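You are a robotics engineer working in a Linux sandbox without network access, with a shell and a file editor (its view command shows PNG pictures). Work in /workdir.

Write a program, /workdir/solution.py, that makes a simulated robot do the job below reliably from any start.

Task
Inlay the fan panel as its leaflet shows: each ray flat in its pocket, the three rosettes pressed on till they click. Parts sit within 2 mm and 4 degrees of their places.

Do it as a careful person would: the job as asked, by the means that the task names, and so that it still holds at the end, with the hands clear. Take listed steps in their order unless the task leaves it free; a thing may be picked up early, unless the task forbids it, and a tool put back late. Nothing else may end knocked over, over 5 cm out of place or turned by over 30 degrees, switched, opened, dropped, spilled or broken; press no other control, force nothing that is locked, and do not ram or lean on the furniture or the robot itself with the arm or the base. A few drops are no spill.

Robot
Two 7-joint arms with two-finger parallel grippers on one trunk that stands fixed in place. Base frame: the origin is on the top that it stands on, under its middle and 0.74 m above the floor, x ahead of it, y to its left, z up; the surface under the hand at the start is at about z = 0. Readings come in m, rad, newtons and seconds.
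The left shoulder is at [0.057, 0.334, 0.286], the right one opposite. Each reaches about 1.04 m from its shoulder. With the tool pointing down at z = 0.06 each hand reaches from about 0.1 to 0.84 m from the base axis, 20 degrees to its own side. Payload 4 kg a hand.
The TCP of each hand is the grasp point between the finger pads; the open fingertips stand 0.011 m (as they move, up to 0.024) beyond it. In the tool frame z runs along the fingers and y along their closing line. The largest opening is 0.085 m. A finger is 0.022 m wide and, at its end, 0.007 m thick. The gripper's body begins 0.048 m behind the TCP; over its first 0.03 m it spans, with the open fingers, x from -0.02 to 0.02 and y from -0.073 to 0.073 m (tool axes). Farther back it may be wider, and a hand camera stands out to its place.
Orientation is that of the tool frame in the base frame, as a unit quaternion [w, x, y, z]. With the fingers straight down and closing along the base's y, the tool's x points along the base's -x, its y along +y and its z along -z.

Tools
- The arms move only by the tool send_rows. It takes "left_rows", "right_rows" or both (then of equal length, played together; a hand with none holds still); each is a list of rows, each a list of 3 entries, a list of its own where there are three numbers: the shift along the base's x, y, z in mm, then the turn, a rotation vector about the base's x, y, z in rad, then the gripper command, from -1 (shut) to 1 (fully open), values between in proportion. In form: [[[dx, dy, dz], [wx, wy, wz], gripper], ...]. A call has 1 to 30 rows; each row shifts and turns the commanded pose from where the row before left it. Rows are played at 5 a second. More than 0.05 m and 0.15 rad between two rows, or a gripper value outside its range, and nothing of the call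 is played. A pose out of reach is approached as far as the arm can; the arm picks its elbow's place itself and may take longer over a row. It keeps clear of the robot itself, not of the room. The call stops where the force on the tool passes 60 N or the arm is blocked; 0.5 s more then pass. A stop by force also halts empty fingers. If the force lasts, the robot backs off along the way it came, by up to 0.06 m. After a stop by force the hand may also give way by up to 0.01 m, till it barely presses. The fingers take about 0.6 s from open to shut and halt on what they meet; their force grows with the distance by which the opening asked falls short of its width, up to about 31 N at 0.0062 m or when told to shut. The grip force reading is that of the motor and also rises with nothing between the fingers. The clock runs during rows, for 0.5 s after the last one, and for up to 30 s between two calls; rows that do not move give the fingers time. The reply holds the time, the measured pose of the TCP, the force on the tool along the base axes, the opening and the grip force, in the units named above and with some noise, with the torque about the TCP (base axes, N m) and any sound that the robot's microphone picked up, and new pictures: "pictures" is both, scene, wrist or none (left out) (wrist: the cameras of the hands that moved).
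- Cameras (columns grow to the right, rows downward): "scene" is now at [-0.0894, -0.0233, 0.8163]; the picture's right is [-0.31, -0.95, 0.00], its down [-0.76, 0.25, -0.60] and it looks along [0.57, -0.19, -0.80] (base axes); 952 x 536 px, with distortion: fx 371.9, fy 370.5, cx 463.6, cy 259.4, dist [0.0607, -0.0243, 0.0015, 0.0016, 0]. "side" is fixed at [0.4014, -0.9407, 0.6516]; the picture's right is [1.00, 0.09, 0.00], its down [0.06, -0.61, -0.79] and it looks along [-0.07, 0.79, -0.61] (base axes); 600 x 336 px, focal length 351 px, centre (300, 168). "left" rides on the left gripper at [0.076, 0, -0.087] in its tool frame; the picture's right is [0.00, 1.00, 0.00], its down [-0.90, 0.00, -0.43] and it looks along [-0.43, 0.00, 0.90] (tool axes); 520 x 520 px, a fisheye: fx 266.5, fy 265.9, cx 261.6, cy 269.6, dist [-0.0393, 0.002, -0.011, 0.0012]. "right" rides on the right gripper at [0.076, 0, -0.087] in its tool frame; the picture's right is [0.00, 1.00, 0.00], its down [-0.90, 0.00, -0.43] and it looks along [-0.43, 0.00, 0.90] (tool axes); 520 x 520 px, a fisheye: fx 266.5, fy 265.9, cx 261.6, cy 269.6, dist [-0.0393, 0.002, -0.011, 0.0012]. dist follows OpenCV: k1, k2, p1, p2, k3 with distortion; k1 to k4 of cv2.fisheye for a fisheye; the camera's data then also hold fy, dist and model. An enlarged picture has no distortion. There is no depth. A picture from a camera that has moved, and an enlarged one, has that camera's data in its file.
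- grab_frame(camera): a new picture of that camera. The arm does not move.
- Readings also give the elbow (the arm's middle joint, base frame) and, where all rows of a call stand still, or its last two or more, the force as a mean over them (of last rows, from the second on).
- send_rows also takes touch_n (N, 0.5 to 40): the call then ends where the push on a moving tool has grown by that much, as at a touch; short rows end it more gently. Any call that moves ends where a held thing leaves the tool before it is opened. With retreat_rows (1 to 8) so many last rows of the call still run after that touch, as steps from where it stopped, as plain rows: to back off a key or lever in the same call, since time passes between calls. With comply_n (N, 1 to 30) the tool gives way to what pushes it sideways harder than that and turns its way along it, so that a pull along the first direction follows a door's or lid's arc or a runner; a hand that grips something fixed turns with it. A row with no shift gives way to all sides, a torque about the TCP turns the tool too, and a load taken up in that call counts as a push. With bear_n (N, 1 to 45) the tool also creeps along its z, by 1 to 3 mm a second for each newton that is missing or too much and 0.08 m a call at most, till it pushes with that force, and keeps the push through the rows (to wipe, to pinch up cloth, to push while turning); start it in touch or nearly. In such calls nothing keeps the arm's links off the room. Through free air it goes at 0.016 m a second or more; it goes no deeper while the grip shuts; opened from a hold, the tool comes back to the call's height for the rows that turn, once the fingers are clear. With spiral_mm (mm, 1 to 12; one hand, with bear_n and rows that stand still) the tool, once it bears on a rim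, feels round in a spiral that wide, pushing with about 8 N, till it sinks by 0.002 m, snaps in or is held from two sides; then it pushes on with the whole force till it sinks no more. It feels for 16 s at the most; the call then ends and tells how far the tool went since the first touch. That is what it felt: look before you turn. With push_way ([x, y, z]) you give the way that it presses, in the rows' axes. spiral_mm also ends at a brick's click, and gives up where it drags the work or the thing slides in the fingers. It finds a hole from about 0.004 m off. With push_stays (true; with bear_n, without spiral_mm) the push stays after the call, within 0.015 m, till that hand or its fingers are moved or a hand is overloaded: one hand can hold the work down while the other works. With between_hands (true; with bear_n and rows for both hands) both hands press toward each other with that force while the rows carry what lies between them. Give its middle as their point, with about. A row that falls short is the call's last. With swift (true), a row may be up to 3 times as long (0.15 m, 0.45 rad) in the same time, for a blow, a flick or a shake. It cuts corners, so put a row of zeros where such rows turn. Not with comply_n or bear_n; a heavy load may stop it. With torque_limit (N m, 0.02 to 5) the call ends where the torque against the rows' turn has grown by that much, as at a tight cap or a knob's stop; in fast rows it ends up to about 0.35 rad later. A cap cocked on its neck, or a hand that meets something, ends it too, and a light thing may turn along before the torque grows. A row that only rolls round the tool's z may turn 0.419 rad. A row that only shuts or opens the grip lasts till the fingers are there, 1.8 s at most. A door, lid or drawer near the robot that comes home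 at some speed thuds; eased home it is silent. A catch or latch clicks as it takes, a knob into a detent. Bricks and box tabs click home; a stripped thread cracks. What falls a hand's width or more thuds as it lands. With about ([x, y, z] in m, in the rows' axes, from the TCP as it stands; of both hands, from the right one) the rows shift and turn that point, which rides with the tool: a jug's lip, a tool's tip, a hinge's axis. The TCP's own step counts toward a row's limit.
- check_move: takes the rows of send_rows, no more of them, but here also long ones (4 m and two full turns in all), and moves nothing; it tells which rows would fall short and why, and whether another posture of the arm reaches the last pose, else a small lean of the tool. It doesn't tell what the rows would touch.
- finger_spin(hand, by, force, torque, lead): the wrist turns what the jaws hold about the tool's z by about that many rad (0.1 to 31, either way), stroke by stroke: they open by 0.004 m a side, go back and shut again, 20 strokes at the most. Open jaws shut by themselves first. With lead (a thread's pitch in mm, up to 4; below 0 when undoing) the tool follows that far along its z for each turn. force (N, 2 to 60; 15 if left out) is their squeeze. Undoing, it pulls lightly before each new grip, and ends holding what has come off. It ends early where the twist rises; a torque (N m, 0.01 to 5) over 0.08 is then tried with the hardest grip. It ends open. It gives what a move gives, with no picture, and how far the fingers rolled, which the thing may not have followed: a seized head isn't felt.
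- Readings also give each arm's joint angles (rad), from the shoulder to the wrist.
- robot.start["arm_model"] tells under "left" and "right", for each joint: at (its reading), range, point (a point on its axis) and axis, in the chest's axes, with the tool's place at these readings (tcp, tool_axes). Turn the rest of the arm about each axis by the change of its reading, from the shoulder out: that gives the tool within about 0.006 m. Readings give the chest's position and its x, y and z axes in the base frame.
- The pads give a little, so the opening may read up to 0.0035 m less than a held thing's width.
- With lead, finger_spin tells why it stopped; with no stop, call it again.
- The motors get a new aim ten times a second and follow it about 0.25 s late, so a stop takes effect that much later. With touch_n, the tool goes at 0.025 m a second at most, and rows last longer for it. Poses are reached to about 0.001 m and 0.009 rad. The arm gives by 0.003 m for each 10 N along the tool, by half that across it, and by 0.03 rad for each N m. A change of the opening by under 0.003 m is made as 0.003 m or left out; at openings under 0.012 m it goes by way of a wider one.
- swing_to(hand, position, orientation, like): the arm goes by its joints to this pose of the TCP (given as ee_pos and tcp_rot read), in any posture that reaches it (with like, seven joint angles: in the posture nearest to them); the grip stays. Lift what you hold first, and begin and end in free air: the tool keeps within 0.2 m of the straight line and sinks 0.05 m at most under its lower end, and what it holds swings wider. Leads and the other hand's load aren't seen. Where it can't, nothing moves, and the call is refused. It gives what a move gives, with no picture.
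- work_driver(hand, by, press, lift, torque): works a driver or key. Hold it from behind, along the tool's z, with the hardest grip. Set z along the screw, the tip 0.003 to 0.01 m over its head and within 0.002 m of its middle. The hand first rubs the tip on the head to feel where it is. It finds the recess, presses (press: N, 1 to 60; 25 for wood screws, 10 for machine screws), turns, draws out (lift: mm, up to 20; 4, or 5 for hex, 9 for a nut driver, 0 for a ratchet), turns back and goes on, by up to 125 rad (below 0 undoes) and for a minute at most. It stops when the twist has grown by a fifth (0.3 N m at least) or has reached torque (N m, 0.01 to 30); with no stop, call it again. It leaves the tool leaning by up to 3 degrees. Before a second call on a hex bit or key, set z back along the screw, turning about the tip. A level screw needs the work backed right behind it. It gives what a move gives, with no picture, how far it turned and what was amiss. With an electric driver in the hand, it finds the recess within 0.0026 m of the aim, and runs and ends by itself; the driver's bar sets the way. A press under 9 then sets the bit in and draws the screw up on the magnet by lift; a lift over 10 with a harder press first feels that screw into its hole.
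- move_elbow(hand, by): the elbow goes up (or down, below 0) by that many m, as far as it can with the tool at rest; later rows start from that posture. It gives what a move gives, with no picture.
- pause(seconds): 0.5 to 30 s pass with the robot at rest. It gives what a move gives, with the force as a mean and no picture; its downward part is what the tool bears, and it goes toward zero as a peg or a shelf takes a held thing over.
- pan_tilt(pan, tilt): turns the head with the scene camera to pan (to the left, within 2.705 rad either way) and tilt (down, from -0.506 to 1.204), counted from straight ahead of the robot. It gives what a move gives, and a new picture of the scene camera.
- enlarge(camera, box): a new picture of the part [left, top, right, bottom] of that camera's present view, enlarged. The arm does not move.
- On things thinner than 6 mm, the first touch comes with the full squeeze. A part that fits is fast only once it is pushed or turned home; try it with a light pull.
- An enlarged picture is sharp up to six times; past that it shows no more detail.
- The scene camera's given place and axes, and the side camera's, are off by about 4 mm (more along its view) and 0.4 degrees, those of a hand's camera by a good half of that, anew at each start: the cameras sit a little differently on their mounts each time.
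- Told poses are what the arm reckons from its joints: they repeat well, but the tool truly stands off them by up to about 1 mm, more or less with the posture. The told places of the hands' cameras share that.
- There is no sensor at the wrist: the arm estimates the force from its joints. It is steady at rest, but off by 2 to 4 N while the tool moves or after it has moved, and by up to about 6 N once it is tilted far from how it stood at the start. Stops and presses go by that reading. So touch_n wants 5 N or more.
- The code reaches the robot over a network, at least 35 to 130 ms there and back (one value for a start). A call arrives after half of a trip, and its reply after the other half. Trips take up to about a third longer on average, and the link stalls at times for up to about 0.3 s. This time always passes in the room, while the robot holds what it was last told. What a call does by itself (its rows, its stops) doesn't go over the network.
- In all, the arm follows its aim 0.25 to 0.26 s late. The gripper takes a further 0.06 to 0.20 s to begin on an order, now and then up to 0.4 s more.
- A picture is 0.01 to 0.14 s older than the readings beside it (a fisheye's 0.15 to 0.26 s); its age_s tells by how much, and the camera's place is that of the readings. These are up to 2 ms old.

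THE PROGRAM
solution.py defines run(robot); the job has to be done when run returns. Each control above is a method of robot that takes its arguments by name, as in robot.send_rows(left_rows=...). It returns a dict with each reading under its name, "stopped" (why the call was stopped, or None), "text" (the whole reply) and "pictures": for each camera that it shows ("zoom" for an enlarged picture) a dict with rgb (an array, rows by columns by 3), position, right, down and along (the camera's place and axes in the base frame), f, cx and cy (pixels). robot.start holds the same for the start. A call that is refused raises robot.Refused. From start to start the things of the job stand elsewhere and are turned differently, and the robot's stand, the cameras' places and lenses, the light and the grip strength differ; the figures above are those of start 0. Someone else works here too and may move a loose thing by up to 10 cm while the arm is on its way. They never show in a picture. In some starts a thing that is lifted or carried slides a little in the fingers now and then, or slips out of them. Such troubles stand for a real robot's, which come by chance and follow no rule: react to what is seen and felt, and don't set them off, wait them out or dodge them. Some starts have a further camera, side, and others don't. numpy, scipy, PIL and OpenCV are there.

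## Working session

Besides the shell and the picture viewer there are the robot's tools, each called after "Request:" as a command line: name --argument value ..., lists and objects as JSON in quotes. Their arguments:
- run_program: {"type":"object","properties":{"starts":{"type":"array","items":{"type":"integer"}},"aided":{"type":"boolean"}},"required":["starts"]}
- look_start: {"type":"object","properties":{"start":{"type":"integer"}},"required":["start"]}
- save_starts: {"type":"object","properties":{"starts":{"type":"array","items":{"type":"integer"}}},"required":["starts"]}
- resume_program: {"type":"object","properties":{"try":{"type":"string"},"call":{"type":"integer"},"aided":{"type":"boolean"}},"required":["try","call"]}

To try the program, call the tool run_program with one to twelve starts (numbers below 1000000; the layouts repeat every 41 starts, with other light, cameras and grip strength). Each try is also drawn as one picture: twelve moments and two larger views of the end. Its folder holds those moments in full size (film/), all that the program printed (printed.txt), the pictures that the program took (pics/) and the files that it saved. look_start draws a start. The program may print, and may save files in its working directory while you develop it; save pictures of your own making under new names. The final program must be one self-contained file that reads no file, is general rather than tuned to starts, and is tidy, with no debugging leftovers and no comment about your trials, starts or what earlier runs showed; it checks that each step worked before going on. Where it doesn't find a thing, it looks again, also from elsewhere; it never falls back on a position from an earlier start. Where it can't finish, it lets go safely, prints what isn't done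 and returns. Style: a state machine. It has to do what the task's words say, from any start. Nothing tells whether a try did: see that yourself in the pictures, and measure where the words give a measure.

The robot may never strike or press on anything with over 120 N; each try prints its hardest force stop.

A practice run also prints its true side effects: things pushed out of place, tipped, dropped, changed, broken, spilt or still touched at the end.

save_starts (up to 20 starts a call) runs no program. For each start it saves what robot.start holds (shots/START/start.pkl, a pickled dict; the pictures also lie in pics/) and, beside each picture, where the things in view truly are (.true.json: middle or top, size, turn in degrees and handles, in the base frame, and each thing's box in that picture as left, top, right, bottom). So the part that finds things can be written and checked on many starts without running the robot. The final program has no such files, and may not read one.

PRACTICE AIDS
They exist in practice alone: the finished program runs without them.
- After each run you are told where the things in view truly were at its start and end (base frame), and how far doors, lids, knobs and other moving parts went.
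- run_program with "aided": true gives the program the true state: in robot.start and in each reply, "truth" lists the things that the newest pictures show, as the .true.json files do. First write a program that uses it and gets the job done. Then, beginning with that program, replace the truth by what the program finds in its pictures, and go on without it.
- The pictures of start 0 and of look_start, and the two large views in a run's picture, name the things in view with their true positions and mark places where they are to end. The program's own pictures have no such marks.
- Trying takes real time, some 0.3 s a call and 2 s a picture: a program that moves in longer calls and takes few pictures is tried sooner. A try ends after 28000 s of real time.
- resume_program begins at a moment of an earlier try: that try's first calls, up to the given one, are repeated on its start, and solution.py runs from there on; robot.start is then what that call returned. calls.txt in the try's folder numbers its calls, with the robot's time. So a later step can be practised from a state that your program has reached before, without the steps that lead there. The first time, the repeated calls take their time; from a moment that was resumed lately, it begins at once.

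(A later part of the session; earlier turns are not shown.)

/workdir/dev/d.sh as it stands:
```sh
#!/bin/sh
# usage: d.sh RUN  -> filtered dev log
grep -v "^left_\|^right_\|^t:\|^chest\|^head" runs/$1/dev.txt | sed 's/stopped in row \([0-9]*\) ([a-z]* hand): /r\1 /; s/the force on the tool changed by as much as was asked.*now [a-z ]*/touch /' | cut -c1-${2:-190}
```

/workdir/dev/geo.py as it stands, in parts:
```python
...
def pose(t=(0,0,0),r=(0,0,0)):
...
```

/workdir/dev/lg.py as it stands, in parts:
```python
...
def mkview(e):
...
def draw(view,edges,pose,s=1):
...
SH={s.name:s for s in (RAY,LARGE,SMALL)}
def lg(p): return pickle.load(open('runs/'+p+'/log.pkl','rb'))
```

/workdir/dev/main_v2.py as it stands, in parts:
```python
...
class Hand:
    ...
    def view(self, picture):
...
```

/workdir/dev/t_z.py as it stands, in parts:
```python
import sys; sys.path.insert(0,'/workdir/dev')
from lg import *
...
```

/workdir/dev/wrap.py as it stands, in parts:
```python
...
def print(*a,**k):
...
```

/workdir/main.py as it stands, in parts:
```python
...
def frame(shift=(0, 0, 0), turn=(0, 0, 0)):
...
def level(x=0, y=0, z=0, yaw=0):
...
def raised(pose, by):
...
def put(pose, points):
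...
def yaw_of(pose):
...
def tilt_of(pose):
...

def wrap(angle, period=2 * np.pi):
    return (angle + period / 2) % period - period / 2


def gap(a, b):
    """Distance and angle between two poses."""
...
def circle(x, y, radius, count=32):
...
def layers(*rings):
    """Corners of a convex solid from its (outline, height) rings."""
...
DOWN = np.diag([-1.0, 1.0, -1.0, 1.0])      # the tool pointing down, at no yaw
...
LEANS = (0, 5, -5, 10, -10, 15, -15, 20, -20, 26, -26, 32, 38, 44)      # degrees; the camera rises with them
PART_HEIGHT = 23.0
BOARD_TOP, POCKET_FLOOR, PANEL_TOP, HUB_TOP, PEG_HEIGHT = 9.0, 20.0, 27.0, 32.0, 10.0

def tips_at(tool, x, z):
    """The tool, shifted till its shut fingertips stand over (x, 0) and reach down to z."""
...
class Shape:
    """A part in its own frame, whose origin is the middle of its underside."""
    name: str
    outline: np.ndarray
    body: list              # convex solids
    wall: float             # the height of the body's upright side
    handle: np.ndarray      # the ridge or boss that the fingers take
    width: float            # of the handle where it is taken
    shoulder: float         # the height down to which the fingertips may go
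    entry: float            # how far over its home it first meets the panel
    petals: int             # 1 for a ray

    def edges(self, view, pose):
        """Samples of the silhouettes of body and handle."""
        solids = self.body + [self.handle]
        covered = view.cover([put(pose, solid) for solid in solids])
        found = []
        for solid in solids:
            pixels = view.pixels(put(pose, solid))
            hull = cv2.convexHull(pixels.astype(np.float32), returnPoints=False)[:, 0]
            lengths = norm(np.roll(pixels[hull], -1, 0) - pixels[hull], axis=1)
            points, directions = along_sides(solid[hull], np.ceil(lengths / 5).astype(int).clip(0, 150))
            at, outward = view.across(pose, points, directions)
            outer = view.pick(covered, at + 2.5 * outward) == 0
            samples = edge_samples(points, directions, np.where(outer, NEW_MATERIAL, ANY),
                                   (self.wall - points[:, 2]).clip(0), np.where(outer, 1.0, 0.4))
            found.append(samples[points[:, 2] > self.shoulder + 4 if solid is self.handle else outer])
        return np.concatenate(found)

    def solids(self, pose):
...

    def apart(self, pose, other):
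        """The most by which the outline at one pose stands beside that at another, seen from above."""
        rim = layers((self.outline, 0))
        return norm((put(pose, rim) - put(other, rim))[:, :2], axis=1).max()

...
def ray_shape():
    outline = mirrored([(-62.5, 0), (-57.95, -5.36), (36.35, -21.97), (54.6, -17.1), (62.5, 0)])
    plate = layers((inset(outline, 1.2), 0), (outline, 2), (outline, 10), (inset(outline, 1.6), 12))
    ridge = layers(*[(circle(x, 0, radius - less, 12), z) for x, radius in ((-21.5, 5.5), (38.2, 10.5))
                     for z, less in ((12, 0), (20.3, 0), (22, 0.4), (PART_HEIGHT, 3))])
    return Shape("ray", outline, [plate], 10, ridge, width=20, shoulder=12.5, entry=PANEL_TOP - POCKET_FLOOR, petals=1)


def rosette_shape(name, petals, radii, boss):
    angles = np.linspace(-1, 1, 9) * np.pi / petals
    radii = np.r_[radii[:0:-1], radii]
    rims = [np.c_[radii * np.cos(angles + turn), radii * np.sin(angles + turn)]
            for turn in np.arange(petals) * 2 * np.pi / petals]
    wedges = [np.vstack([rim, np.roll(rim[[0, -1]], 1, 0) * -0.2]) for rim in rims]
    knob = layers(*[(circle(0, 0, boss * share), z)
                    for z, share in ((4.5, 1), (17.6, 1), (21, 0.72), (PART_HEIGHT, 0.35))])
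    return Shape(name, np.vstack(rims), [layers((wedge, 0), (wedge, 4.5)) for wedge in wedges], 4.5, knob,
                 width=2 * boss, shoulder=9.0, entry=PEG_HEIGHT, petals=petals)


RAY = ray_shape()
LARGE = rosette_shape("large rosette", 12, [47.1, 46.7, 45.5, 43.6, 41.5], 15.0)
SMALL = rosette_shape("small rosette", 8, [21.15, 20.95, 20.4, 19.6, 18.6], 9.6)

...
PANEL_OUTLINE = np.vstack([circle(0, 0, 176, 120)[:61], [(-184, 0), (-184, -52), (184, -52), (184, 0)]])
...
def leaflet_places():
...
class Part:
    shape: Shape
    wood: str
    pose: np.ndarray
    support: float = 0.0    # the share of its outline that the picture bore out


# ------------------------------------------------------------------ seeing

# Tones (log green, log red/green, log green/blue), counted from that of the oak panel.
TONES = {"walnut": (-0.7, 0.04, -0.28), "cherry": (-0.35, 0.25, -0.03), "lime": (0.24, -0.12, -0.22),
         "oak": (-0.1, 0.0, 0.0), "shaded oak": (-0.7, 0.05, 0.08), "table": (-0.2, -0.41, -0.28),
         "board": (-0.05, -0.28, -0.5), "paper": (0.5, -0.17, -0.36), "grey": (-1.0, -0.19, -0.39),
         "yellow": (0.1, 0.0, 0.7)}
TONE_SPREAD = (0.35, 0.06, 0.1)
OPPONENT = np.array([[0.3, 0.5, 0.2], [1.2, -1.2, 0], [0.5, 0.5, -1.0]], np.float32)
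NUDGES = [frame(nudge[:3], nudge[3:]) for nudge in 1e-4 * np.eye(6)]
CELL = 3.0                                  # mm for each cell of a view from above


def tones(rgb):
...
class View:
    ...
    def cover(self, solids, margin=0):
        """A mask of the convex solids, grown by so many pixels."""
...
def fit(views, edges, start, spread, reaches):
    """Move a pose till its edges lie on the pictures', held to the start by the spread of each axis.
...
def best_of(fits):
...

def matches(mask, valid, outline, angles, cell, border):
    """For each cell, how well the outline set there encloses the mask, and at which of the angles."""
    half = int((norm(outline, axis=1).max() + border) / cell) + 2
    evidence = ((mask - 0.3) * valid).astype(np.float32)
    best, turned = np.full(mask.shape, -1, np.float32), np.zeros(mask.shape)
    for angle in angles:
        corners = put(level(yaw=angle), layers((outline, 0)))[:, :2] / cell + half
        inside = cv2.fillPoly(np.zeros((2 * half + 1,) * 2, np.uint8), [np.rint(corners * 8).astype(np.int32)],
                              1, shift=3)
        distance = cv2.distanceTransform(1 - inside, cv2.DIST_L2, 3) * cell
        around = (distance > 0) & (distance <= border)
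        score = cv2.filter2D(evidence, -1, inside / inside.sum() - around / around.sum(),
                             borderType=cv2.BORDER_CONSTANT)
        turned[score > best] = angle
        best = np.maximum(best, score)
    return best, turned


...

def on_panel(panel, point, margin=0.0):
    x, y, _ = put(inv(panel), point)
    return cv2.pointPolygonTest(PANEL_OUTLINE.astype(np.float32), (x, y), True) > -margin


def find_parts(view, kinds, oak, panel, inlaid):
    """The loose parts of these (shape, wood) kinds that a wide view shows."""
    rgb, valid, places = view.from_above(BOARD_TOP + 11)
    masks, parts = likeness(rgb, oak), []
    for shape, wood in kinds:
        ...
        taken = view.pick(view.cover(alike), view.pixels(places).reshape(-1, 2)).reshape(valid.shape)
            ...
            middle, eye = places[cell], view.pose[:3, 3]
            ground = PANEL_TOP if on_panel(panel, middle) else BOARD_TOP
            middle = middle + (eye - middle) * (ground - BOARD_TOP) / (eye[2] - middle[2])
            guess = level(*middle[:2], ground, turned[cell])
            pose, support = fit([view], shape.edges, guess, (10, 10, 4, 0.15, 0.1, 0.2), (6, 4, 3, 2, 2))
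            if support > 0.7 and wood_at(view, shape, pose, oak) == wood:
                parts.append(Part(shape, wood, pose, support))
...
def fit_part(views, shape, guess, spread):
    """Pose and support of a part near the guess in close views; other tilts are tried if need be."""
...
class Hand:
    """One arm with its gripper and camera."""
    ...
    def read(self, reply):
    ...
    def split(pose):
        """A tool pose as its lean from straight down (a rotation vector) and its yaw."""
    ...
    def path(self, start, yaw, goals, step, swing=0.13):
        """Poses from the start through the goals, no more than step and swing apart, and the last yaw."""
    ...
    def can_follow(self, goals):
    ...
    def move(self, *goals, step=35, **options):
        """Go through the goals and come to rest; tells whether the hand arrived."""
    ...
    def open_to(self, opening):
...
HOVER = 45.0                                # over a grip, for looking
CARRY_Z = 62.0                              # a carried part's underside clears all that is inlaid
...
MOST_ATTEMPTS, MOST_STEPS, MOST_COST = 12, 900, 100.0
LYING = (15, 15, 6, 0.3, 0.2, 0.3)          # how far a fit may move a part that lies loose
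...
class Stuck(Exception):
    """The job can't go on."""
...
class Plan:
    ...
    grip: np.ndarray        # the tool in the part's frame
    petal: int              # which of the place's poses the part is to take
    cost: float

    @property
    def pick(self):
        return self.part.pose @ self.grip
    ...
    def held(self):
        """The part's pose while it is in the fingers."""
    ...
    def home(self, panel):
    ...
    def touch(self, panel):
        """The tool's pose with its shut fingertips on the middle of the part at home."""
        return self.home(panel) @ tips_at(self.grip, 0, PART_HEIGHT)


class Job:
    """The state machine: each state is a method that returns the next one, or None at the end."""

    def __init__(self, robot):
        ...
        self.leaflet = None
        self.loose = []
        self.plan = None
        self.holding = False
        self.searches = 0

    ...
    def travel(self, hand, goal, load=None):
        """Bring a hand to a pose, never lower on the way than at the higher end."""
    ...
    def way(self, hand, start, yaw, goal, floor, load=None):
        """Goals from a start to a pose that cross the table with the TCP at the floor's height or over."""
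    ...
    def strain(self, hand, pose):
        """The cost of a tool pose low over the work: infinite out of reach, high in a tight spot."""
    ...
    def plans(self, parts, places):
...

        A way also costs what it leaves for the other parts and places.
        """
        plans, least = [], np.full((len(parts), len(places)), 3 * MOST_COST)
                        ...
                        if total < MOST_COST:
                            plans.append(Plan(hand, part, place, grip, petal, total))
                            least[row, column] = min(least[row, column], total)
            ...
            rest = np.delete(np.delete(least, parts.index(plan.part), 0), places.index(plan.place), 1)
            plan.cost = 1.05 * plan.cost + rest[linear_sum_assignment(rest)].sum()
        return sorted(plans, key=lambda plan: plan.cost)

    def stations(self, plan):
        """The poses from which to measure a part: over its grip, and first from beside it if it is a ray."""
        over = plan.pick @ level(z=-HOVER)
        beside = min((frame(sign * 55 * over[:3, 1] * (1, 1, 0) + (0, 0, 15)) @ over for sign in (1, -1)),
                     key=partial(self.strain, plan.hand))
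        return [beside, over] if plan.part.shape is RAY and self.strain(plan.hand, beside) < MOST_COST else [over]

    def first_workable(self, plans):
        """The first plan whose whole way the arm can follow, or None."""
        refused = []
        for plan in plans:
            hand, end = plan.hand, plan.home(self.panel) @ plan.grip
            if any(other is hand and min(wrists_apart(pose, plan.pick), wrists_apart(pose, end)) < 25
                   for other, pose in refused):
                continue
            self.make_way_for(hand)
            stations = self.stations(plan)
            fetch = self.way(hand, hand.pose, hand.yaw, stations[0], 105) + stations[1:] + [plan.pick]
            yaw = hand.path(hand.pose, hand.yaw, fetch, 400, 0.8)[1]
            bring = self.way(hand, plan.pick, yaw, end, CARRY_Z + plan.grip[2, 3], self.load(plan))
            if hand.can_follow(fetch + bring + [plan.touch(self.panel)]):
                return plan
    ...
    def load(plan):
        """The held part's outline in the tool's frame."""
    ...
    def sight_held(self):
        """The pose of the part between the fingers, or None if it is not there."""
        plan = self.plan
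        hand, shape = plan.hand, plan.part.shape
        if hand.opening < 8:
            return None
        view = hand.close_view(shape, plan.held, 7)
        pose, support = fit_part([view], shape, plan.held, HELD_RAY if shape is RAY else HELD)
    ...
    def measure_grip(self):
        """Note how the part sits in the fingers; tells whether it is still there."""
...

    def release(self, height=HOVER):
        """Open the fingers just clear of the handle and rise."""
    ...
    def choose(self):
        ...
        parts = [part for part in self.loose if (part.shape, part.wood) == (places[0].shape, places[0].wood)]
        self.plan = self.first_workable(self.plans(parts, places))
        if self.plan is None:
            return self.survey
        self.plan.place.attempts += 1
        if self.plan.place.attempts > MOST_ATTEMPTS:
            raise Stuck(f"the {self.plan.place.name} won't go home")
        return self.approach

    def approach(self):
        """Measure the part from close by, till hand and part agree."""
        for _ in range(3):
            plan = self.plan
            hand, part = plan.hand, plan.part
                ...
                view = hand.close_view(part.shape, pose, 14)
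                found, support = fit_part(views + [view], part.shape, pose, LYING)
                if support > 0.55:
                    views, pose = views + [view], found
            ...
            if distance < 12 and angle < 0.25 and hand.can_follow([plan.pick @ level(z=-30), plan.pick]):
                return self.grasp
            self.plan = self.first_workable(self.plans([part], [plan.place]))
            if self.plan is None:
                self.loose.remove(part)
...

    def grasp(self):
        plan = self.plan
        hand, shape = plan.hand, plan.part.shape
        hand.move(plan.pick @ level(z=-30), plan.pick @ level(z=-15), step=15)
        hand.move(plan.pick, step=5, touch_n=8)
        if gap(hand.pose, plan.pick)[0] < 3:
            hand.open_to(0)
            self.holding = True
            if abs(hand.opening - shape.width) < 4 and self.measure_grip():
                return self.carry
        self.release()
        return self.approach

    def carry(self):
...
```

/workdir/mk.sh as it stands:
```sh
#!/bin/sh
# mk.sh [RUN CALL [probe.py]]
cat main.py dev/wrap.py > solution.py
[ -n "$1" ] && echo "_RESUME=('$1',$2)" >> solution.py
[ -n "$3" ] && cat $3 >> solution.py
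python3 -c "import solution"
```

```bash
cd /workdir && python3 - <<'EOF'
s=open('main.py').read()
s=s.replace('''    petals: int             # 1 for a ray

    def edges''','''    petals: int             # 1 for a ray
    topple: float           # its tilt where it lies on handle and rim

    def edges''')
s=s.replace('''        covered = view.cover([put(pose, solid) for solid in solids])
        found = []''','''        covered = view.cover([put(pose, solid) for solid in solids])
        from_top = put(inv(pose), view.pose[:3, 3])[2] > 0
        found = []''')
s=s.replace('''            found.append(samples[points[:, 2] > self.shoulder + 4 if solid is self.handle else outer])''',
'''            found.append(samples[points[:, 2] > self.shoulder + 4 if solid is self.handle and from_top else outer])''')
s=s.replace('''    def apart(self, pose, other):''','''    def lowest(self, pose):
        return np.vstack(self.solids(pose))[:, 2].min()

    def resting(self, pose):
        """The ways in which the part may rest about this pose: upright first, then toppled to each side."""
        middle = (0, 0, PART_HEIGHT / 3)
        axes = circle(0, 0, self.topple, 2 if self.petals == 1 else 7)
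        for x, y in [(0, 0), *axes]:
            turned = level(yaw=yaw_of(pose)) @ frame(turn=(x, y, 0))
            shift = put(pose, middle) - put(turned, middle)
            yield level(*shift[:2], self.lowest(pose) - self.lowest(turned)) @ turned

    def apart(self, pose, other):''')
s=s.replace('''    return Shape("ray", outline, [plate], 10, ridge, width=20, shoulder=12.5, entry=PANEL_TOP - POCKET_FLOOR, petals=1)''',
'''    return Shape("ray", outline, [plate], 10, ridge, width=20, shoulder=12.5, entry=PANEL_TOP - POCKET_FLOOR,
                 petals=1, topple=np.radians(136))''')
s=s.replace("def rosette_shape(name, petals, radii, boss):","def rosette_shape(name, petals, radii, boss, topple):")
s=s.replace("entry=PEG_HEIGHT, petals=petals)","entry=PEG_HEIGHT, petals=petals, topple=np.radians(topple))")
s=s.replace("41.5], 15.0)","41.5], boss=15.0, topple=155)").replace("18.6], 9.6)","18.6], boss=9.6, topple=128)")
open('main.py','w').write(s)
EOF
cat > dev/t_flip.py <<'EOF'
import sys; sys.path.insert(0,'/workdir/dev')
from lg import *
run=sys.argv[1]; L=lg(run); tiles=[]
for n in map(int,sys.argv[2:]):
    e=L[n]; v=mkview(e)
    tr=[t for t in e['hand']['truth'] if t.get('tilt',0)>60][0]; c=1000*np.array(tr['centre']); sh=[s for k,s in SH.items() if k in tr['name']][0]
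    g=level(c[0]+2,c[1]-2,1000*tr['foot_top_z'][0]+4,np.radians(tr['yaw']+3))
    wide=e['kind']=='wide'
    res=[fit([v],sh.edges,p,(10,10,4,0.15,0.1,0.2),(6,4,3,2,2)) if wide else fit_part([v],sh,p,LYING) for p in sh.resting(g)]
    print(n,tr['yaw'],tr['tilt'],[(round(float(s),2),round(np.degrees(tilt_of(p))),(c-put(p,(0,0,11.5))).round().tolist()) for p,s in res])
    im=draw(v,sh.edges,best_of(res)[0]); tiles.append(cv2.resize(im,(400,400)))
while len(tiles)%4: tiles.append(tiles[0]*0)
cv2.imwrite('v.png',np.vstack([np.hstack(tiles[i:i+4]) for i in range(0,len(tiles),4)])[...,::-1])
EOF
python3 dev/t_flip.py 028_start18 91 92 93 96 97; python3 dev/t_flip.py 028_start7 62 63 73 77 78 79 81 91
```

```text
91 27.0 136 [(0.81, 2, [-1.0, 0.0, -2.0]), (0.9, 161, [-3.0, 5.0, -3.0]), (0.95, 139, [-0.0, -1.0, 0.0])]
92 27.0 136 [(0.59, 43, [-8.0, 1.0, 0.0]), (0.5, 145, [-2.0, 2.0, 2.0]), (0.8, 136, [0.0, 0.0, 0.0])]
93 27.0 136 [(0.48, 12, [-0.0, 4.0, 2.0]), (0.59, 111, [12.0, 9.0, -13.0]), (0.91, 135, [-0.0, 0.0, -0.0])]
96 27.0 136 [(0.75, 21, [-5.0, -6.0, 18.0]), (0.93, 169, [-1.0, 4.0, 4.0]), (0.99, 137, [0.0, 0.0, -1.0])]
97 27.0 136 [(0.26, 9, [2.0, 1.0, 2.0]), (0.74, 160, [2.0, 3.0, 4.0]), (0.94, 136, [-0.0, -0.0, -0.0])]
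62 -11.0 136 [(0.56, 5, [-0.0, 2.0, 14.0]), (0.78, 145, [1.0, 6.0, 2.0]), (0.9, 136, [0.0, -0.0, 3.0])]
63 -11.0 136 [(0.63, 14, [-3.0, 10.0, 11.0]), (0.53, 130, [3.0, 7.0, 4.0]), (1.0, 137, [0.0, 4.0, 8.0])]
73 -11.0 136 [(0.52, 5, [5.0, -3.0, 11.0]), (0.65, 146, [4.0, 5.0, 3.0]), (0.81, 132, [2.0, -2.0, 4.0])]
77 -11.0 136 [(0.54, 19, [-0.0, -1.0, 5.0]), (0.8, 158, [-0.0, 7.0, -5.0]), (0.88, 136, [-1.0, 0.0, -1.0])]
78 -11.0 136 [(0.71, 53, [0.0, 0.0, 5.0]), (0.47, 135, [1.0, 6.0, 2.0]), (0.92, 135, [-0.0, 0.0, 1.0])]
79 -11.0 136 [(0.5, 4, [1.0, 4.0, 12.0]), (0.68, 141, [1.0, 7.0, 6.0]), (0.86, 136, [-1.0, 1.0, 5.0])]
81 -11.0 136 [(0.71, 9, [10.0, -5.0, 9.0]), (0.58, 149, [4.0, 3.0, 6.0]), (0.86, 126, [2.0, -4.0, 5.0])]
91 -11.0 136 [(0.6, 62, [0.0, 1.0, 7.0]), (0.42, 133, [-0.0, 7.0, 2.0]), (0.94, 135, [-1.0, 1.0, 1.0])]
```

View /workdir/v.png

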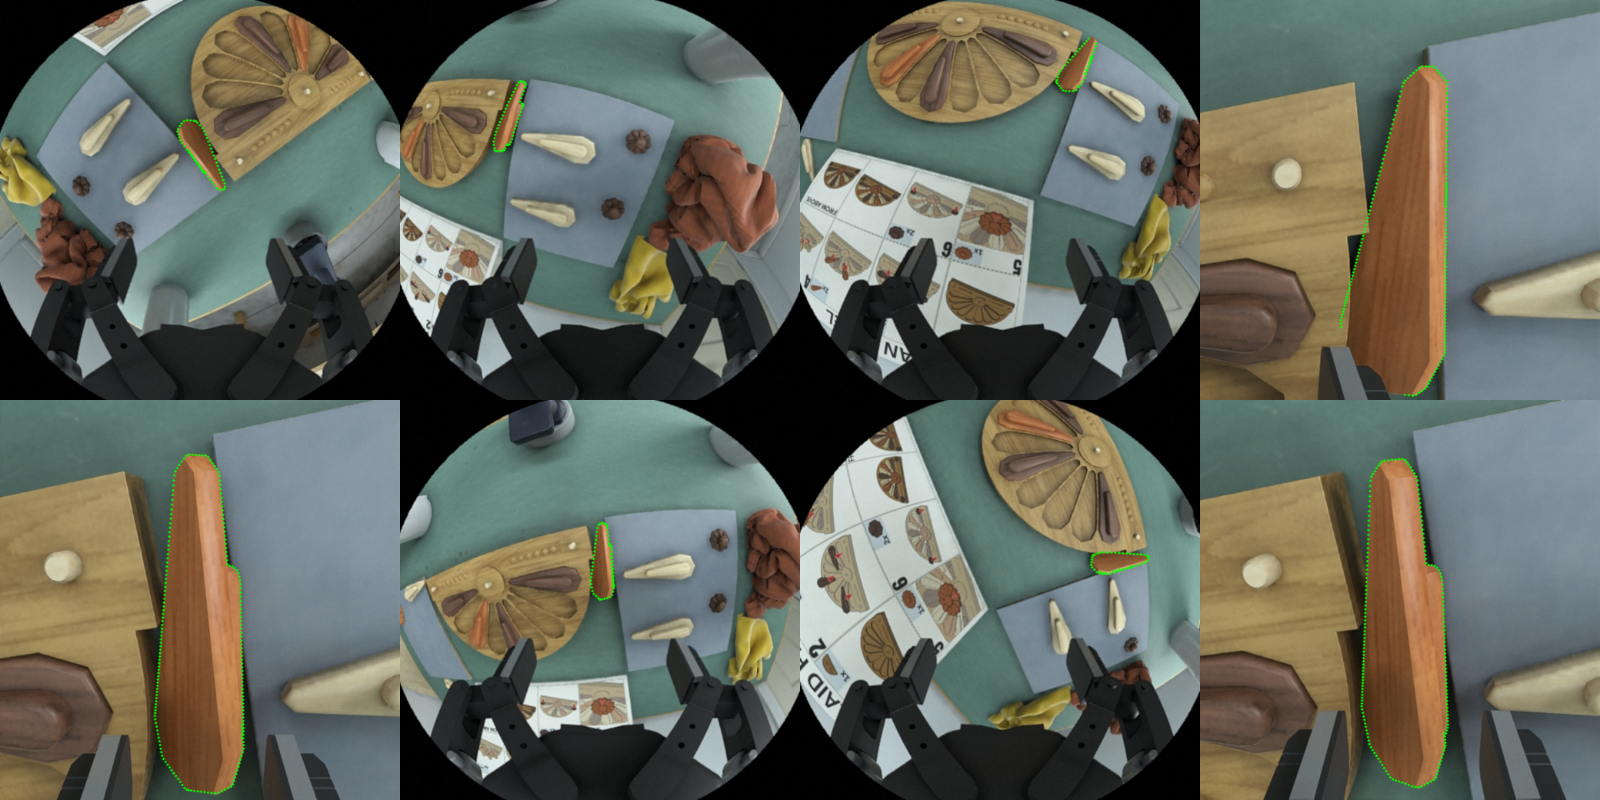

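```bash
cd /workdir && python3 - <<'EOF'
s=open('main.py').read()
def rep(a,b,n=1):
    global s
    assert s.count(a)==n,(a,s.count(a))
    s=s.replace(a,b)
rep('''def wrap(angle, period''','''def toppled(pose):
    return tilt_of(pose) > np.radians(35)


def wrap(angle, period''')
rep('''    support: float = 0.0    # the share of its outline that the picture bore out
''','''    support: float = 0.0    # the share of its outline that the picture bore out

    def pinches(self, bed):
        """For a toppled part: (lean, tool at its raised rim, tool that lays it on the bed) for each way."""
        rim = put(self.pose, layers((self.shape.outline, self.shape.wall / 2)))
        top = rim[rim[:, 2].argmax()]
        at_top = level(*top, np.arctan2(-self.pose[0, 2], self.pose[1, 2]))     # the handle faces its +y
        along = -put(inv(at_top), self.pose[:3, 3])[0]
        overhang = tilt_of(self.pose) - np.pi / 2
        roll = overhang - np.clip(overhang, -PINCH_SLACK, PINCH_SLACK)
        height = 2 * self.shape.outline[:, 1].max() * np.cos(LAY_ROLL)
        for heading, lean, end in product((0, np.pi), (0, 10, -10, 20), (0, np.pi)):
            tool = level(yaw=heading) @ frame(turn=(0, np.radians(lean), 0)) @ DOWN @ level(z=-12)
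            yield (lean, at_top @ frame(turn=(-roll, 0, 0)) @ tool,
                   bed @ level(yaw=end) @ frame((along, 0, height), (LAY_ROLL, 0, 0)) @ tool)
''')
rep('''PART_HEIGHT = 23.0
''','''PINCH_SLACK = np.radians(25)                # by this much the fingers themselves turn a rim that they pinch
LAY_ROLL = np.radians(30)                   # a pinched part that leans so far falls onto its underside
PART_HEIGHT = 23.0
''')
rep('''def matches(mask,''','''def either_way_up(fitter, shape, guess):
    """The fit of a loose part; unless it plainly lies upright, the other ways to rest are tried too."""
    fits = [fitter(guess)]
    if fits[0][1] < 0.85 or toppled(fits[0][0]):
        fits += map(fitter, shape.resting(guess))
    return best_of((pose, support - 0.1 * toppled(pose)) for pose, support in fits)


def matches(mask,''')
rep('''            guess = level(*middle[:2], ground, turned[cell])
            pose, support = fit([view], shape.edges, guess, (10, 10, 4, 0.15, 0.1, 0.2), (6, 4, 3, 2, 2))
''','''            fitter = partial(fit, [view], shape.edges, spread=(10, 10, 4, 0.15, 0.1, 0.2), reaches=(6, 4, 3, 2, 2))
            pose, support = either_way_up(fitter, shape, level(*middle[:2], ground, turned[cell]))
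''')
rep('''def on_panel(panel, point, margin=0.0):
    x, y, _ = put(inv(panel), point)
    return cv2.pointPolygonTest(PANEL_OUTLINE.astype(np.float32), (x, y), True) > -margin
''','''def outside(outline, pose, point):
    """How far a point lies outside of an outline at this pose; below 0 within it."""
    x, y, _ = put(inv(pose), point)
    return -cv2.pointPolygonTest(outline.astype(np.float32), (x, y), True)
''')
rep("ground = PANEL_TOP if on_panel(panel, middle) else BOARD_TOP","ground = PANEL_TOP if outside(PANEL_OUTLINE, panel, middle) < 0 else BOARD_TOP")
rep('''    petal: int              # which of the place's poses the part is to take
    cost: float
''','''    cost: float
    petal: int = 0          # which of the place's poses the part is to take
    rest: np.ndarray = None     # for a toppled part, the tool's pose that lays it down upright
''')
rep("Plan(hand, part, place, grip, petal, total)","Plan(hand, part, place, grip, total, petal)")
rep('''        return self.home(panel) @ tips_at(self.grip, 0, PART_HEIGHT)
''','''        return self.home(panel) @ tips_at(self.grip, 0, PART_HEIGHT)

    def ends(self, panel):
        """The tool's poses at the end of the move."""
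        return [self.home(panel) @ self.grip, self.touch(panel)] if self.rest is None else [self.rest]
''')
rep('''        self.loose = []
        self.plan = None
''','''        self.loose = []
        self.beds = []                      # where parts have lain, so that there is room for one
        self.plan = None
''')
rep('''        A way also costs what it leaves for the other parts and places.
''','''        A way also costs what it leaves for the other parts and places; a part on the panel goes first.
''')
rep('''            plan.cost = 1.05 * plan.cost + rest[linear_sum_assignment(rest)].sum()
        return sorted(plans, key=lambda plan: plan.cost)
''','''            plan.cost = 1.05 * plan.cost + rest[linear_sum_assignment(rest)].sum()
        stray = [part for part in parts if outside(PANEL_OUTLINE, self.panel, part.pose[:3, 3]) < 15]
        return sorted(plans, key=lambda plan: (plan.part not in stray, plan.cost))

    def turnovers(self, parts, place):
        """The ways to set one of the toppled parts upright where there is room for it, the easiest first."""
        plans = []
        for part in parts:
            others = [(PANEL_OUTLINE, self.panel)] + [(other.shape.outline, other.pose)
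                                                      for other in self.loose if other is not part]
            spots = layers(*[(part.shape.outline * share, 0) for share in (0.3, 0.65, 1)])
            for bed in self.beds + [next(part.shape.resting(part.pose))]:
                room = min(outside(*other, spot) for other in others for spot in put(bed, spots))
                for hand, (lean, pick, rest) in product(self.hands, part.pinches(bed)):
                    cost = self.strain(hand, pick) + self.strain(hand, rest) + abs(lean) + 2 * np.clip(15 - room, 0, 25)
                    if cost < MOST_COST:
                        plans.append(Plan(hand, part, place, inv(part.pose) @ pick, cost, rest=rest))
        return sorted(plans, key=lambda plan: plan.cost)

    def next_plan(self, parts, places):
        """The plan to follow for these parts and places, or None."""
        return self.first_workable(self.turnovers([part for part in parts if toppled(part.pose)], places[0])
                                   + self.plans([part for part in parts if not toppled(part.pose)], places))
''')
rep('''            hand, end = plan.hand, plan.home(self.panel) @ plan.grip
''','''            hand, (end, *after) = plan.hand, plan.ends(self.panel)
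''')
rep("if hand.can_follow(fetch + bring + [plan.touch(self.panel)]):","if hand.can_follow(fetch + bring + after):")
rep('''        self.plan = self.first_workable(self.plans(parts, places))
        if self.plan is None:
            return self.survey
        self.plan.place.attempts += 1
        if self.plan.place.attempts > MOST_ATTEMPTS:
            raise Stuck(f"the {self.plan.place.name} won't go home")
        return self.approach
''','''        self.plan = self.next_plan(parts, places)
        return self.survey if self.plan is None else self.approach
''')
rep('''till hand and part agree."""
''','''till hand and part agree."""
        self.count_attempt()
''')
rep('''                found, support = fit_part(views + [view], part.shape, pose, LYING)
''','''                fitter = partial(fit_part, views + [view], part.shape, spread=LYING)
                found, support = either_way_up(fitter, part.shape, pose)
''')
rep('''                return self.grasp
            self.plan = self.first_workable(self.plans([part], [plan.place]))
''','''                return self.grasp if plan.rest is None else self.turn_over
            self.plan = self.next_plan([part], [plan.place])
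''')
rep('''    def grasp(self):
        plan = self.plan
        hand, shape = plan.hand, plan.part.shape
        hand.move(plan.pick @ level(z=-30), plan.pick @ level(z=-15), step=15)
        hand.move(plan.pick, step=5, touch_n=8)
        if gap(hand.pose, plan.pick)[0] < 3:
            hand.open_to(0)
            self.holding = True
            if abs(hand.opening - shape.width) < 4 and self.measure_grip():
                return self.carry
        self.release()
        return self.approach
''','''    def turn_over(self):
        """Pinch the toppled part by its raised rim, stand it on its other rim and tip it onto its underside."""
        plan = self.plan
        hand = plan.hand
        self.reach_in()
        hand.open_to(0)
        hand.move(raised(hand.pose, CARRY_Z), step=10)
        self.travel(hand, raised(plan.rest, CARRY_Z), self.load(plan))
        hand.move(raised(hand.pose, 20 - CARRY_Z), step=12)
        hand.move(raised(hand.pose, -30), step=4, touch_n=6)
        plan.part.pose = plan.held
        hand.open_to(30)
        aside = frame(-25 * plan.held[:3, 2] * (1, 1, 0)) @ hand.pose
        hand.move(aside, aside @ level(z=-HOVER), step=6)
        return self.look_around

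    def grasp(self):
        plan = self.plan
        hand, part = plan.hand, plan.part
        if self.reach_in():
            hand.open_to(0)
            self.holding = True
            if abs(hand.opening - part.shape.width) < 4 and self.measure_grip():
                self.beds.append(next(part.shape.resting(part.pose)))
                return self.carry
        self.release()
        return self.approach
''')
rep('''    def release(self, height''','''    def count_attempt(self):
        self.plan.place.attempts += 1
        if self.plan.place.attempts > MOST_ATTEMPTS:
            raise Stuck(f"the {self.plan.place.name} won't go home")

    def reach_in(self):
        """Bring the open fingers to the grip; tells whether nothing was in their way."""
        hand, pick = self.plan.hand, self.plan.pick
        hand.move(pick @ level(z=-30), pick @ level(z=-15), step=15)
        hand.move(pick, step=5, touch_n=8)
        return gap(hand.pose, pick)[0] < 3

    def release(self, height''')
rep('''        plan = self.plan
        plan.place.attempts += 1
        if plan.place.attempts > MOST_ATTEMPTS:
            raise Stuck(f"the {plan.place.name} won't go home")
        plan.hand.move(''','''        self.count_attempt()
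        plan = self.plan
        plan.hand.move(''')
open('main.py','w').write(s)
EOF
python3 -c "import main"
cat > dev/t_wide.py <<'EOF'
import sys; sys.path.insert(0,'/workdir/dev')
from lg import *
import time
kinds={(p.shape,p.wood):None for p in leaflet_places()}
for run in sys.argv[1:]:
    L=lg(run); panel=None; tot=0; t0=time.time(); k=0
    for n,e in enumerate(L[:140]):
        if e['kind']=='panel' and e['support']>0.8: panel=level(*e['pose'][:2,3],0,yaw_of(e['pose']))
        if e['kind']!='wide': continue
        v=mkview(e); k+=1
        for p in find_parts(v,kinds,e['hand']['oak'],panel,[]):
            tot+=1; c=put(p.pose,(0,0,11.5))
            tr=[t for t in e['hand']['truth'] if p.shape.name in t['name'] and p.wood in t['name']+p.wood*(p.shape is not RAY) and 'board' not in t['name'] and norm((1000*np.array(t['centre'])-c)[:2])<20]
            tt=tr[0].get('tilt') if tr else None
            if toppled(p.pose) or tt is None or tt>35: print(run,n,p.wood,p.shape.name,c.round(),'tilt %.0f'%np.degrees(tilt_of(p.pose)),'sup %.2f'%p.support,'true',tt)
    print(run,k,'views',tot,'parts',round((time.time()-t0)/k,1),'s each')
EOF
python3 dev/t_wide.py 024_start1 024_start4 024_start6 024_start20 026_start34 026_start38 028_start7
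```

```text
024_start1 68 cherry large rosette [ 271. -604.    7.] tilt 167 sup 0.80 true 11
024_start1 75 walnut small rosette [ 366. -146.   40.] tilt 3 sup 0.73 true None
024_start1 21 views 81 parts 1.4 s each
024_start4 4 views 24 parts 1.8 s each
024_start6 7 walnut small rosette [527. 302.  22.] tilt 1 sup 0.87 true None
024_start6 5 views 25 parts 1.7 s each
024_start20 5 views 27 parts 2.4 s each
026_start34 5 views 28 parts 1.8 s each
026_start38 4 views 22 parts 1.3 s each
028_start7 62 cherry ray [269.  54.  21.] tilt 134 sup 0.76 true 136
028_start7 63 cherry ray [269.  55.  20.] tilt 134 sup 0.88 true 136
028_start7 64 cherry ray [271.  57.  24.] tilt 134 sup 0.84 true 136
028_start7 65 walnut small rosette [ 289. -284.   42.] tilt 134 sup 0.70 true None
028_start7 73 cherry ray [267.  51.  23.] tilt 8 sup 0.71 true 136
028_start7 75 cherry ray [268.  56.  20.] tilt 133 sup 0.85 true 136
028_start7 76 cherry ray [268.  53.  21.] tilt 138 sup 0.75 true 136
028_start7 76 walnut small rosette [ 347. -133.   47.] tilt 125 sup 0.72 true None
028_start7 79 cherry ray [268.  53.  21.] tilt 136 sup 0.79 true 136
028_start7 79 walnut small rosette [ 345. -130.   52.] tilt 122 sup 0.77 true None
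028_start7 81 cherry ray [260.  56.  18.] tilt 8 sup 0.75 true 136
028_start7 84 cherry ray [269.  53.  20.] tilt 136 sup 0.76 true 136
028_start7 92 cherry ray [268.  54.  22.] tilt 137 sup 0.78 true 136
028_start7 94 cherry ray [275.  53.  24.] tilt 129 sup 0.78 true 136
028_start7 95 cherry ray [274.  58.  22.] tilt 134 sup 0.77 true 136
028_start7 96 cherry ray [268.  56.  20.] tilt 133 sup 0.83 true 136
028_start7 96 cherry ray [290.  56.  22.] tilt 132 sup 0.77 true None
028_start7 97 cherry ray [268.  53.  19.] tilt 137 sup 0.74 true 136
028_start7 99 walnut small rosette [ 300. -277.   43.] tilt 148 sup 0.76 true None
028_start7 100 walnut small rosette [ 288. -287.   41.] tilt 5 sup 0.79 true None
028_start7 45 views 227 parts 1.6 s each
```

```bash
cd /workdir && sed -i 's/2 if self.petals == 1 else 7)/2 if self.petals == 1 else 8)/' main.py && cat > dev/p_one.py <<'EOF'

def _probe(job):
    if not hasattr(job,'beds'): job.beds=[level(*b) for b in _BEDS]
    tick=job.tick_off
    def stop():
        tick()
        if job.plan.place.filled: raise Stuck('probe done')
        return job.choose
    job.tick_off=stop
    job.let_go=lambda:None
    job.run()
EOF
(cat dev/p_one.py; echo "_BEDS=[(235,140,9,-1.57),(355,140,9,-1.57),(315,-433,9,-1.57)]") > tmp/p.py; ./mk.sh 028_start7 206 tmp/p.py
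```

```text
(no output)
```

Request:
resume_program --try "028_start7" --call 206 --aided true

```text
start 7: the program ran to its end; ended at 420 s after 122 calls; force stops 0; side effects: none; picture: runs/029_start7/film.png
truly, at the start (base frame, m): fan panel middle [0.322, -0.146, 0.021], turned -90.0 degrees; walnut ray middle [0.355, 0.14, 0.021], turned -90.0 degrees; lime ray middle [0.218, -0.413, 0.021], turned -84.0 degrees; cherry ray middle [0.235, 0.14, 0.021], turned -90.0 degrees; lime ray middle [0.415, 0.14, 0.021], turned 90.0 degrees; walnut ray middle [0.42, -0.521, 0.021], turned 2.0 degrees; lime ray middle [0.571, -0.482, 0.012], turned -155.0 degrees; cherry ray middle [0.315, -0.433, 0.021], turned -90.0 degrees; lime ray middle [0.295, 0.14, 0.021], turned 90.0 degrees; walnut ray middle [0.518, 0.171, 0.021], turned 139.0 degrees; large rosette middle [0.254, -0.598, 0.02], turned -85.0 degrees; small rosette middle [0.255, 0.26, 0.02], turned -90.0 degrees; small rosette middle [0.378, 0.259, 0.02], turned 145.0 degrees; ray board middle [0.355, 0.185, 0.005], turned -90.0 degrees; fan panel leaflet middle [0.62, -0.15, 0.133], turned -90.0 degrees; duster middle [0.557, 0.392, 0.018], its own corners [[0.616, 0.449, 0.003], [0.659, 0.372, 0.007], [0.42, 0.34, 0.001], [0.588, 0.465, 0.009]], 31% lying open
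truly, at the end (base frame, m): fan panel middle [0.322, -0.146, 0.021], turned -90.0 degrees; walnut ray middle [0.279, -0.244, 0.032], turned -80.0 degrees; lime ray middle [0.218, -0.413, 0.021], turned -84.0 degrees; cherry ray middle [0.188, 0.133, 0.012], turned 89.0 degrees; lime ray middle [0.415, 0.14, 0.021], turned 90.0 degrees; walnut ray middle [0.361, -0.145, 0.032], turned 0.0 degrees; lime ray middle [0.571, -0.482, 0.012], turned -155.0 degrees; cherry ray middle [0.337, -0.21, 0.032], turned -40.0 degrees; lime ray middle [0.295, 0.14, 0.021], turned 90.0 degrees; walnut ray middle [0.278, -0.048, 0.032], turned 80.0 degrees; large rosette middle [0.254, -0.598, 0.02], turned -85.0 degrees; small rosette middle [0.255, 0.26, 0.02], turned -90.0 degrees; small rosette middle [0.378, 0.259, 0.02], turned 145.0 degrees; ray board middle [0.355, 0.185, 0.005], turned -90.0 degrees; orange t-shirt middle [0.291, 0.427, 0.043], its own corners (two of the hem, then the upper outer ends) [[0.3, 0.333, 0.004], [0.274, 0.437, 0.002], [0.419, 0.347, 0.011], [0.225, 0.362, 0.001]], the middle of its top edge [0.324, 0.537, 0.004], 12% lying open; duster middle [0.557, 0.392, 0.018], its own corners [[0.616, 0.449, 0.003], [0.659, 0.372, 0.007], [0.42, 0.34, 0.001], [0.588, 0.465, 0.009]], 31% lying open
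Stopping: the cherry ray in pocket 7 won't go home
Not done: lime ray in pocket 2, lime ray in pocket 4, lime ray in pocket 6, cherry ray in pocket 7, lime ray in pocket 8, large rosette, right small rosette, left small rosette
```

```bash
cd /workdir && dev/d.sh 029_start7 170 | awk '/truth-est/{t=$0;next} /#.*ray sup/{l=t" "$0; next} {if(l!=""){print l; l=""} print}' | cut -c1-200 | head -70
```

```text
[269 c206] lost 
[269 c206] look_around 
    #0 parts [('lr', 295, 142, 0.99), ('lr', 416, 143, 0.8), ('cr', 268, 46, 0.79), ('ws', 379, 260, 0.76)]
[270 c208] choose 
[270 c209] approach left cherry ray in pocket 7 cost 0 from [268.  46.  30.] lean 19
        truth-est [-0.   0.7 -0.9] yaw -11.0 tilt 136     #8 ray sup 0.92 moved [0.8, -2.0, -2.6, 1.4, -3.2, 2.3] at [268.1  45.1  25.9] yaw -10.1 tilt 134.5 w 38.1
      tone cherry [ 0.02  0.21 -0.  ]
[276 c214] turn_over 
    send l {'touch_n': 8} -> None [309.8  61.2  46.6] F [-0.3  2.   1.3] {}
    send l {'touch_n': 6} -> r5 touch [241.4 175.6  64. ] F [1.1 0.8 3.6] {}
      move False [ 0.6 -0.1 17.6] [-0. -0. -0.] ('to', array([241., 176.,  46.]), [0.37, 0.648, -0.08, 2.11, -0.218, 0.881, -1.829])
[297 c223] look_around 
    #9 parts [('lr', 295, 141, 1.0), ('lr', 415, 140, 0.71), ('cr', 186, 133, 0.96), ('ws', 378, 260, 0.92), ('ws', 254, 262, 0.97)]
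[299 c225] choose 
[307 c228] approach right cherry ray in pocket 7 cost 7 from [186. 133.   9.] lean 2
        truth-est [  0.2   0.  -12. ] yaw 89.0 tilt 180     #11 ray sup 0.97 moved [0.1, 0.6, -1.1, 1.0, 0.1, -0.1] at [187.8 132.9  12.5] yaw 88.8 tilt 0.1 w 38.1
      tone cherry [-0.31  0.25 -0.  ]
[314 c233] grasp 
    send r {'touch_n': 8} -> None [188.1 151.3  49. ] F [-0.3 -1.2  2. ] {}
[322 c238] approach right cherry ray in pocket 7 cost 7 from [188. 133.  12.] lean 0
        truth-est [ -0.2  -0.2 -12.9] yaw 89.0 tilt 180     #13 ray sup 0.97 moved [-0.1, -0.1, 0.3, 1.4, 0.0, 0.1] at [188.2 133.2  13.4] yaw 88.8 tilt 0.3 w 38.1
      tone cherry [-0.28  0.24 -0.01]
[325 c243] grasp 
    send r {'touch_n': 8} -> None [188.5 150.5  49.9] F [ 1.9 -0.5 -0.6] {}
[332 c248] approach right cherry ray in pocket 7 cost 7 from [188. 133.  13.] lean 0
        truth-est [ -0.5  -0.  -12.4] yaw 89.0 tilt 180     #15 ray sup 0.97 moved [-0.2, 0.1, -0.2, 2.1, 0.2, 0.1] at [188.4 133.1  12.9] yaw 88.8 tilt 0.3 w 38.1
      tone cherry [-0.29  0.25 -0.02]
[335 c253] grasp 
    send r {'touch_n': 8} -> None [188.8 151.   49.7] F [ 0.9 -1.2  1.1] {}
[343 c258] approach right cherry ray in pocket 7 cost 7 from [188. 133.  13.] lean 0
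        truth-est [ -0.2  -0.1 -12.7] yaw 89.0 tilt 180     #17 ray sup 0.97 moved [-0.1, 0.1, -0.3, -0.1, 0.3, 0.1] at [188.6 133.1  13.2] yaw 88.7 tilt 2.0 w 38.1
      tone cherry [-0.35  0.25 -0.01]
[346 c263] grasp 
    send r {'touch_n': 8} -> None [187.3 150.7  49.9] F [-1.  -0.2  1.1] {}
[354 c268] approach right cherry ray in pocket 7 cost 7 from [189. 133.  13.] lean 2
        truth-est [ -0.3   0.2 -12.2] yaw 89.0 tilt 180     #19 ray sup 0.97 moved [-0.2, 0.3, -0.5, 0.0, 0.4, 0.0] at [188.5 132.8  12.7] yaw 88.8 tilt 1.1 w 38.1
      tone cherry [-0.32  0.25  0.  ]
[357 c273] grasp 
    send r {'touch_n': 8} -> None [188.7 151.3  49.5] F [ 0.9 -0.9  0.3] {}
[366 c278] approach right cherry ray in pocket 7 cost 7 from [189. 133.  13.] lean 1
        truth-est [  1.   -0.2 -12.2] yaw 89.0 tilt 180     #21 ray sup 0.97 moved [0.1, -0.0, -0.2, -2.2, 0.3, 0.1] at [187.6 133.1  12.7] yaw 88.8 tilt 3.4 w 38.1
      tone cherry [-0.39  0.26  0.02]
[368 c283] grasp 
    send r {'touch_n': 8} -> None [185.6 150.9  48.6] F [ 0.5 -1.6  0.5] {}
[376 c288] approach right cherry ray in pocket 7 cost 7 from [188. 133.  13.] lean 3
        truth-est [ -0.   -0.1 -12. ] yaw 89.0 tilt 180     #23 ray sup 0.97 moved [-0.2, 0.3, -0.5, 1.3, 0.2, 0.0] at [188.1 133.1  12.5] yaw 88.8 tilt 0.2 w 38.1
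      tone cherry [-0.35  0.26  0.01]
[379 c293] grasp 
    send r {'touch_n': 8} -> None [188.7 151.   48.7] F [ 1.2 -2.1  1. ] {}
[388 c298] approach right cherry ray in pocket 7 cost 7 from [188. 133.  12.] lean 0
        truth-est [ -0.3   0.  -12.5] yaw 89.0 tilt 180     #25 ray sup 0.97 moved [-0.0, 0.0, -0.0, 1.0, 0.0, -0.0] at [188.2 133.   13. ] yaw 88.7 tilt 0.4 w 38.1
      tone cherry [-0.3   0.25 -0.01]
[390 c303] grasp 
    send r {'touch_n': 8} -> None [188.9 151.   49.1] F [ 1.6 -0.1  0.1] {}
[398 c308] approach right cherry ray in pocket 7 cost 7 from [188. 133.  13.] lean 0
        truth-est [ -0.1   0.  -12.5] yaw 89.0 tilt 180     #27 ray sup 0.97 moved [-0.4, 0.3, -0.5, -0.4, 0.4, 0.1] at [188.6 133.   13.1] yaw 88.8 tilt 2.4 w 38.1
      tone cherry [-0.36  0.24  0.01]
[401 c313] grasp 
    send r {'touch_n': 8} -> None [187.8 151.   49.3] F [-0.7 -1.   0.3] {}
[409 c318] approach right cherry ray in pocket 7 cost 7 from [189. 133.  13.] lean 2
        truth-est [  0.   -0.1 -12.8] yaw 89.0 tilt 180     #29 ray sup 0.97 moved [0.0, 0.1, -0.1, 0.9, 0.0, -0.0] at [188.  133.2  13.3] yaw 88.8 tilt 0.2 w 38.1
      tone cherry [-0.41  0.24  0.03]
[412 c323] grasp 
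    send r {'touch_n': 8} -> None [187.8 150.7  49.7] F [ 2.2 -2.3  0. ] {}
[420 c328] approach right cherry ray in pocket 7 cost 7 from [188. 133.  13.] lean 0
Stopping: the cherry ray in pocket 7 won't go home
Not done: lime ray in pocket 2, lime ray in pocket 4, lime ray in pocket 6, cherry ray in pocket 7, lime ray in pocket 8, large rosette, right small rosette, left small r
PANEL [260.7, -145.8, -0.1, -0.1, -0.0, -89.7]
```

```bash
cd /workdir && cat > dev/p_watch.py <<'EOF'

_sn=Hand.send; _W=[]
def _watch(s,poses,**k):
    ok=_sn(s,poses,**k)
    if _STATE[0]=='turn_over':
        r=s.robot.grab_frame(camera=s.name); im=r['pictures'][s.name]['rgb'][130:480,85:435].copy()
        tr=sorted((t for t in r['truth'] if 'ray' in t['name'].split()[-1] or 'rosette' in t['name'].split()[-1]),key=lambda t:norm(1000*np.array(t['centre'])-put(s.pose,(0,0,30))))[0]
        print('   WATCH',len(_W),s.pose[:3,3].round(),'lean',np.degrees(Hand.split(s.pose)[0]).round(),'w %.1f'%s.opening,tr['name'],tr['centre'],tr['yaw'],tr['tilt'])
        cv2.putText(im,str(len(_W)),(5,20),0,0.6,(255,255,0),2); _W.append(im); T=_W+[im*0]*(-len(_W)%5)
        cv2.imwrite('watch.jpg',np.vstack([np.hstack(T[i:i+5]) for i in range(0,len(T),5)])[...,::-1])
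    return ok
Hand.send=_watch
EOF
(cat dev/p_one.py dev/p_watch.py; echo "_BEDS=[(235,140,9,-1.57),(355,140,9,-1.57),(315,-433,9,-1.57)]"; echo "MOST_ATTEMPTS=2") > tmp/p.py; ./mk.sh 028_start7 206 tmp/p.py
```

```text
(no output)
```

Request:
resume_program --try "028_start7" --call 206 --aided true

```text
start 7: the program ran to its end; ended at 308 s after 31 calls; force stops 0; side effects: none; picture: runs/030_start7/film.png
truly, at the start (base frame, m): fan panel middle [0.322, -0.146, 0.021], turned -90.0 degrees; walnut ray middle [0.355, 0.14, 0.021], turned -90.0 degrees; lime ray middle [0.218, -0.413, 0.021], turned -84.0 degrees; cherry ray middle [0.235, 0.14, 0.021], turned -90.0 degrees; lime ray middle [0.415, 0.14, 0.021], turned 90.0 degrees; walnut ray middle [0.42, -0.521, 0.021], turned 2.0 degrees; lime ray middle [0.571, -0.482, 0.012], turned -155.0 degrees; cherry ray middle [0.315, -0.433, 0.021], turned -90.0 degrees; lime ray middle [0.295, 0.14, 0.021], turned 90.0 degrees; walnut ray middle [0.518, 0.171, 0.021], turned 139.0 degrees; large rosette middle [0.254, -0.598, 0.02], turned -85.0 degrees; small rosette middle [0.255, 0.26, 0.02], turned -90.0 degrees; small rosette middle [0.378, 0.259, 0.02], turned 145.0 degrees; ray board middle [0.355, 0.185, 0.005], turned -90.0 degrees; fan panel leaflet middle [0.62, -0.15, 0.133], turned -90.0 degrees; duster middle [0.557, 0.392, 0.018], its own corners [[0.616, 0.449, 0.003], [0.659, 0.372, 0.007], [0.42, 0.34, 0.001], [0.588, 0.465, 0.009]], 31% lying open
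truly, at the end (base frame, m): fan panel middle [0.322, -0.146, 0.021], turned -90.0 degrees; walnut ray middle [0.279, -0.244, 0.032], turned -80.0 degrees; lime ray middle [0.218, -0.413, 0.021], turned -84.0 degrees; cherry ray middle [0.181, 0.126, 0.012], turned 83.0 degrees; lime ray middle [0.415, 0.14, 0.021], turned 90.0 degrees; walnut ray middle [0.361, -0.145, 0.032], turned 0.0 degrees; lime ray middle [0.571, -0.482, 0.012], turned -155.0 degrees; cherry ray middle [0.337, -0.21, 0.032], turned -40.0 degrees; lime ray middle [0.295, 0.14, 0.021], turned 90.0 degrees; walnut ray middle [0.278, -0.048, 0.032], turned 80.0 degrees; large rosette middle [0.254, -0.598, 0.02], turned -85.0 degrees; small rosette middle [0.255, 0.26, 0.02], turned -90.0 degrees; small rosette middle [0.378, 0.259, 0.02], turned 145.0 degrees; rosette board middle [0.355, -0.485, 0.005], turned -90.0 degrees; orange t-shirt middle [0.291, 0.427, 0.043], its own corners (two of the hem, then the upper outer ends) [[0.3, 0.333, 0.004], [0.274, 0.437, 0.002], [0.419, 0.347, 0.011], [0.225, 0.362, 0.001]], the middle of its top edge [0.324, 0.537, 0.004], 12% lying open; duster middle [0.557, 0.392, 0.018], its own corners [[0.616, 0.449, 0.003], [0.659, 0.372, 0.007], [0.42, 0.34, 0.001], [0.588, 0.465, 0.009]], 31% lying open
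Stopping: the cherry ray in pocket 7 won't go home
Not done: lime ray in pocket 2, lime ray in pocket 4, lime ray in pocket 6, cherry ray in pocket 7, lime ray in pocket 8, large rosette, right small rosette, left small rosette
```

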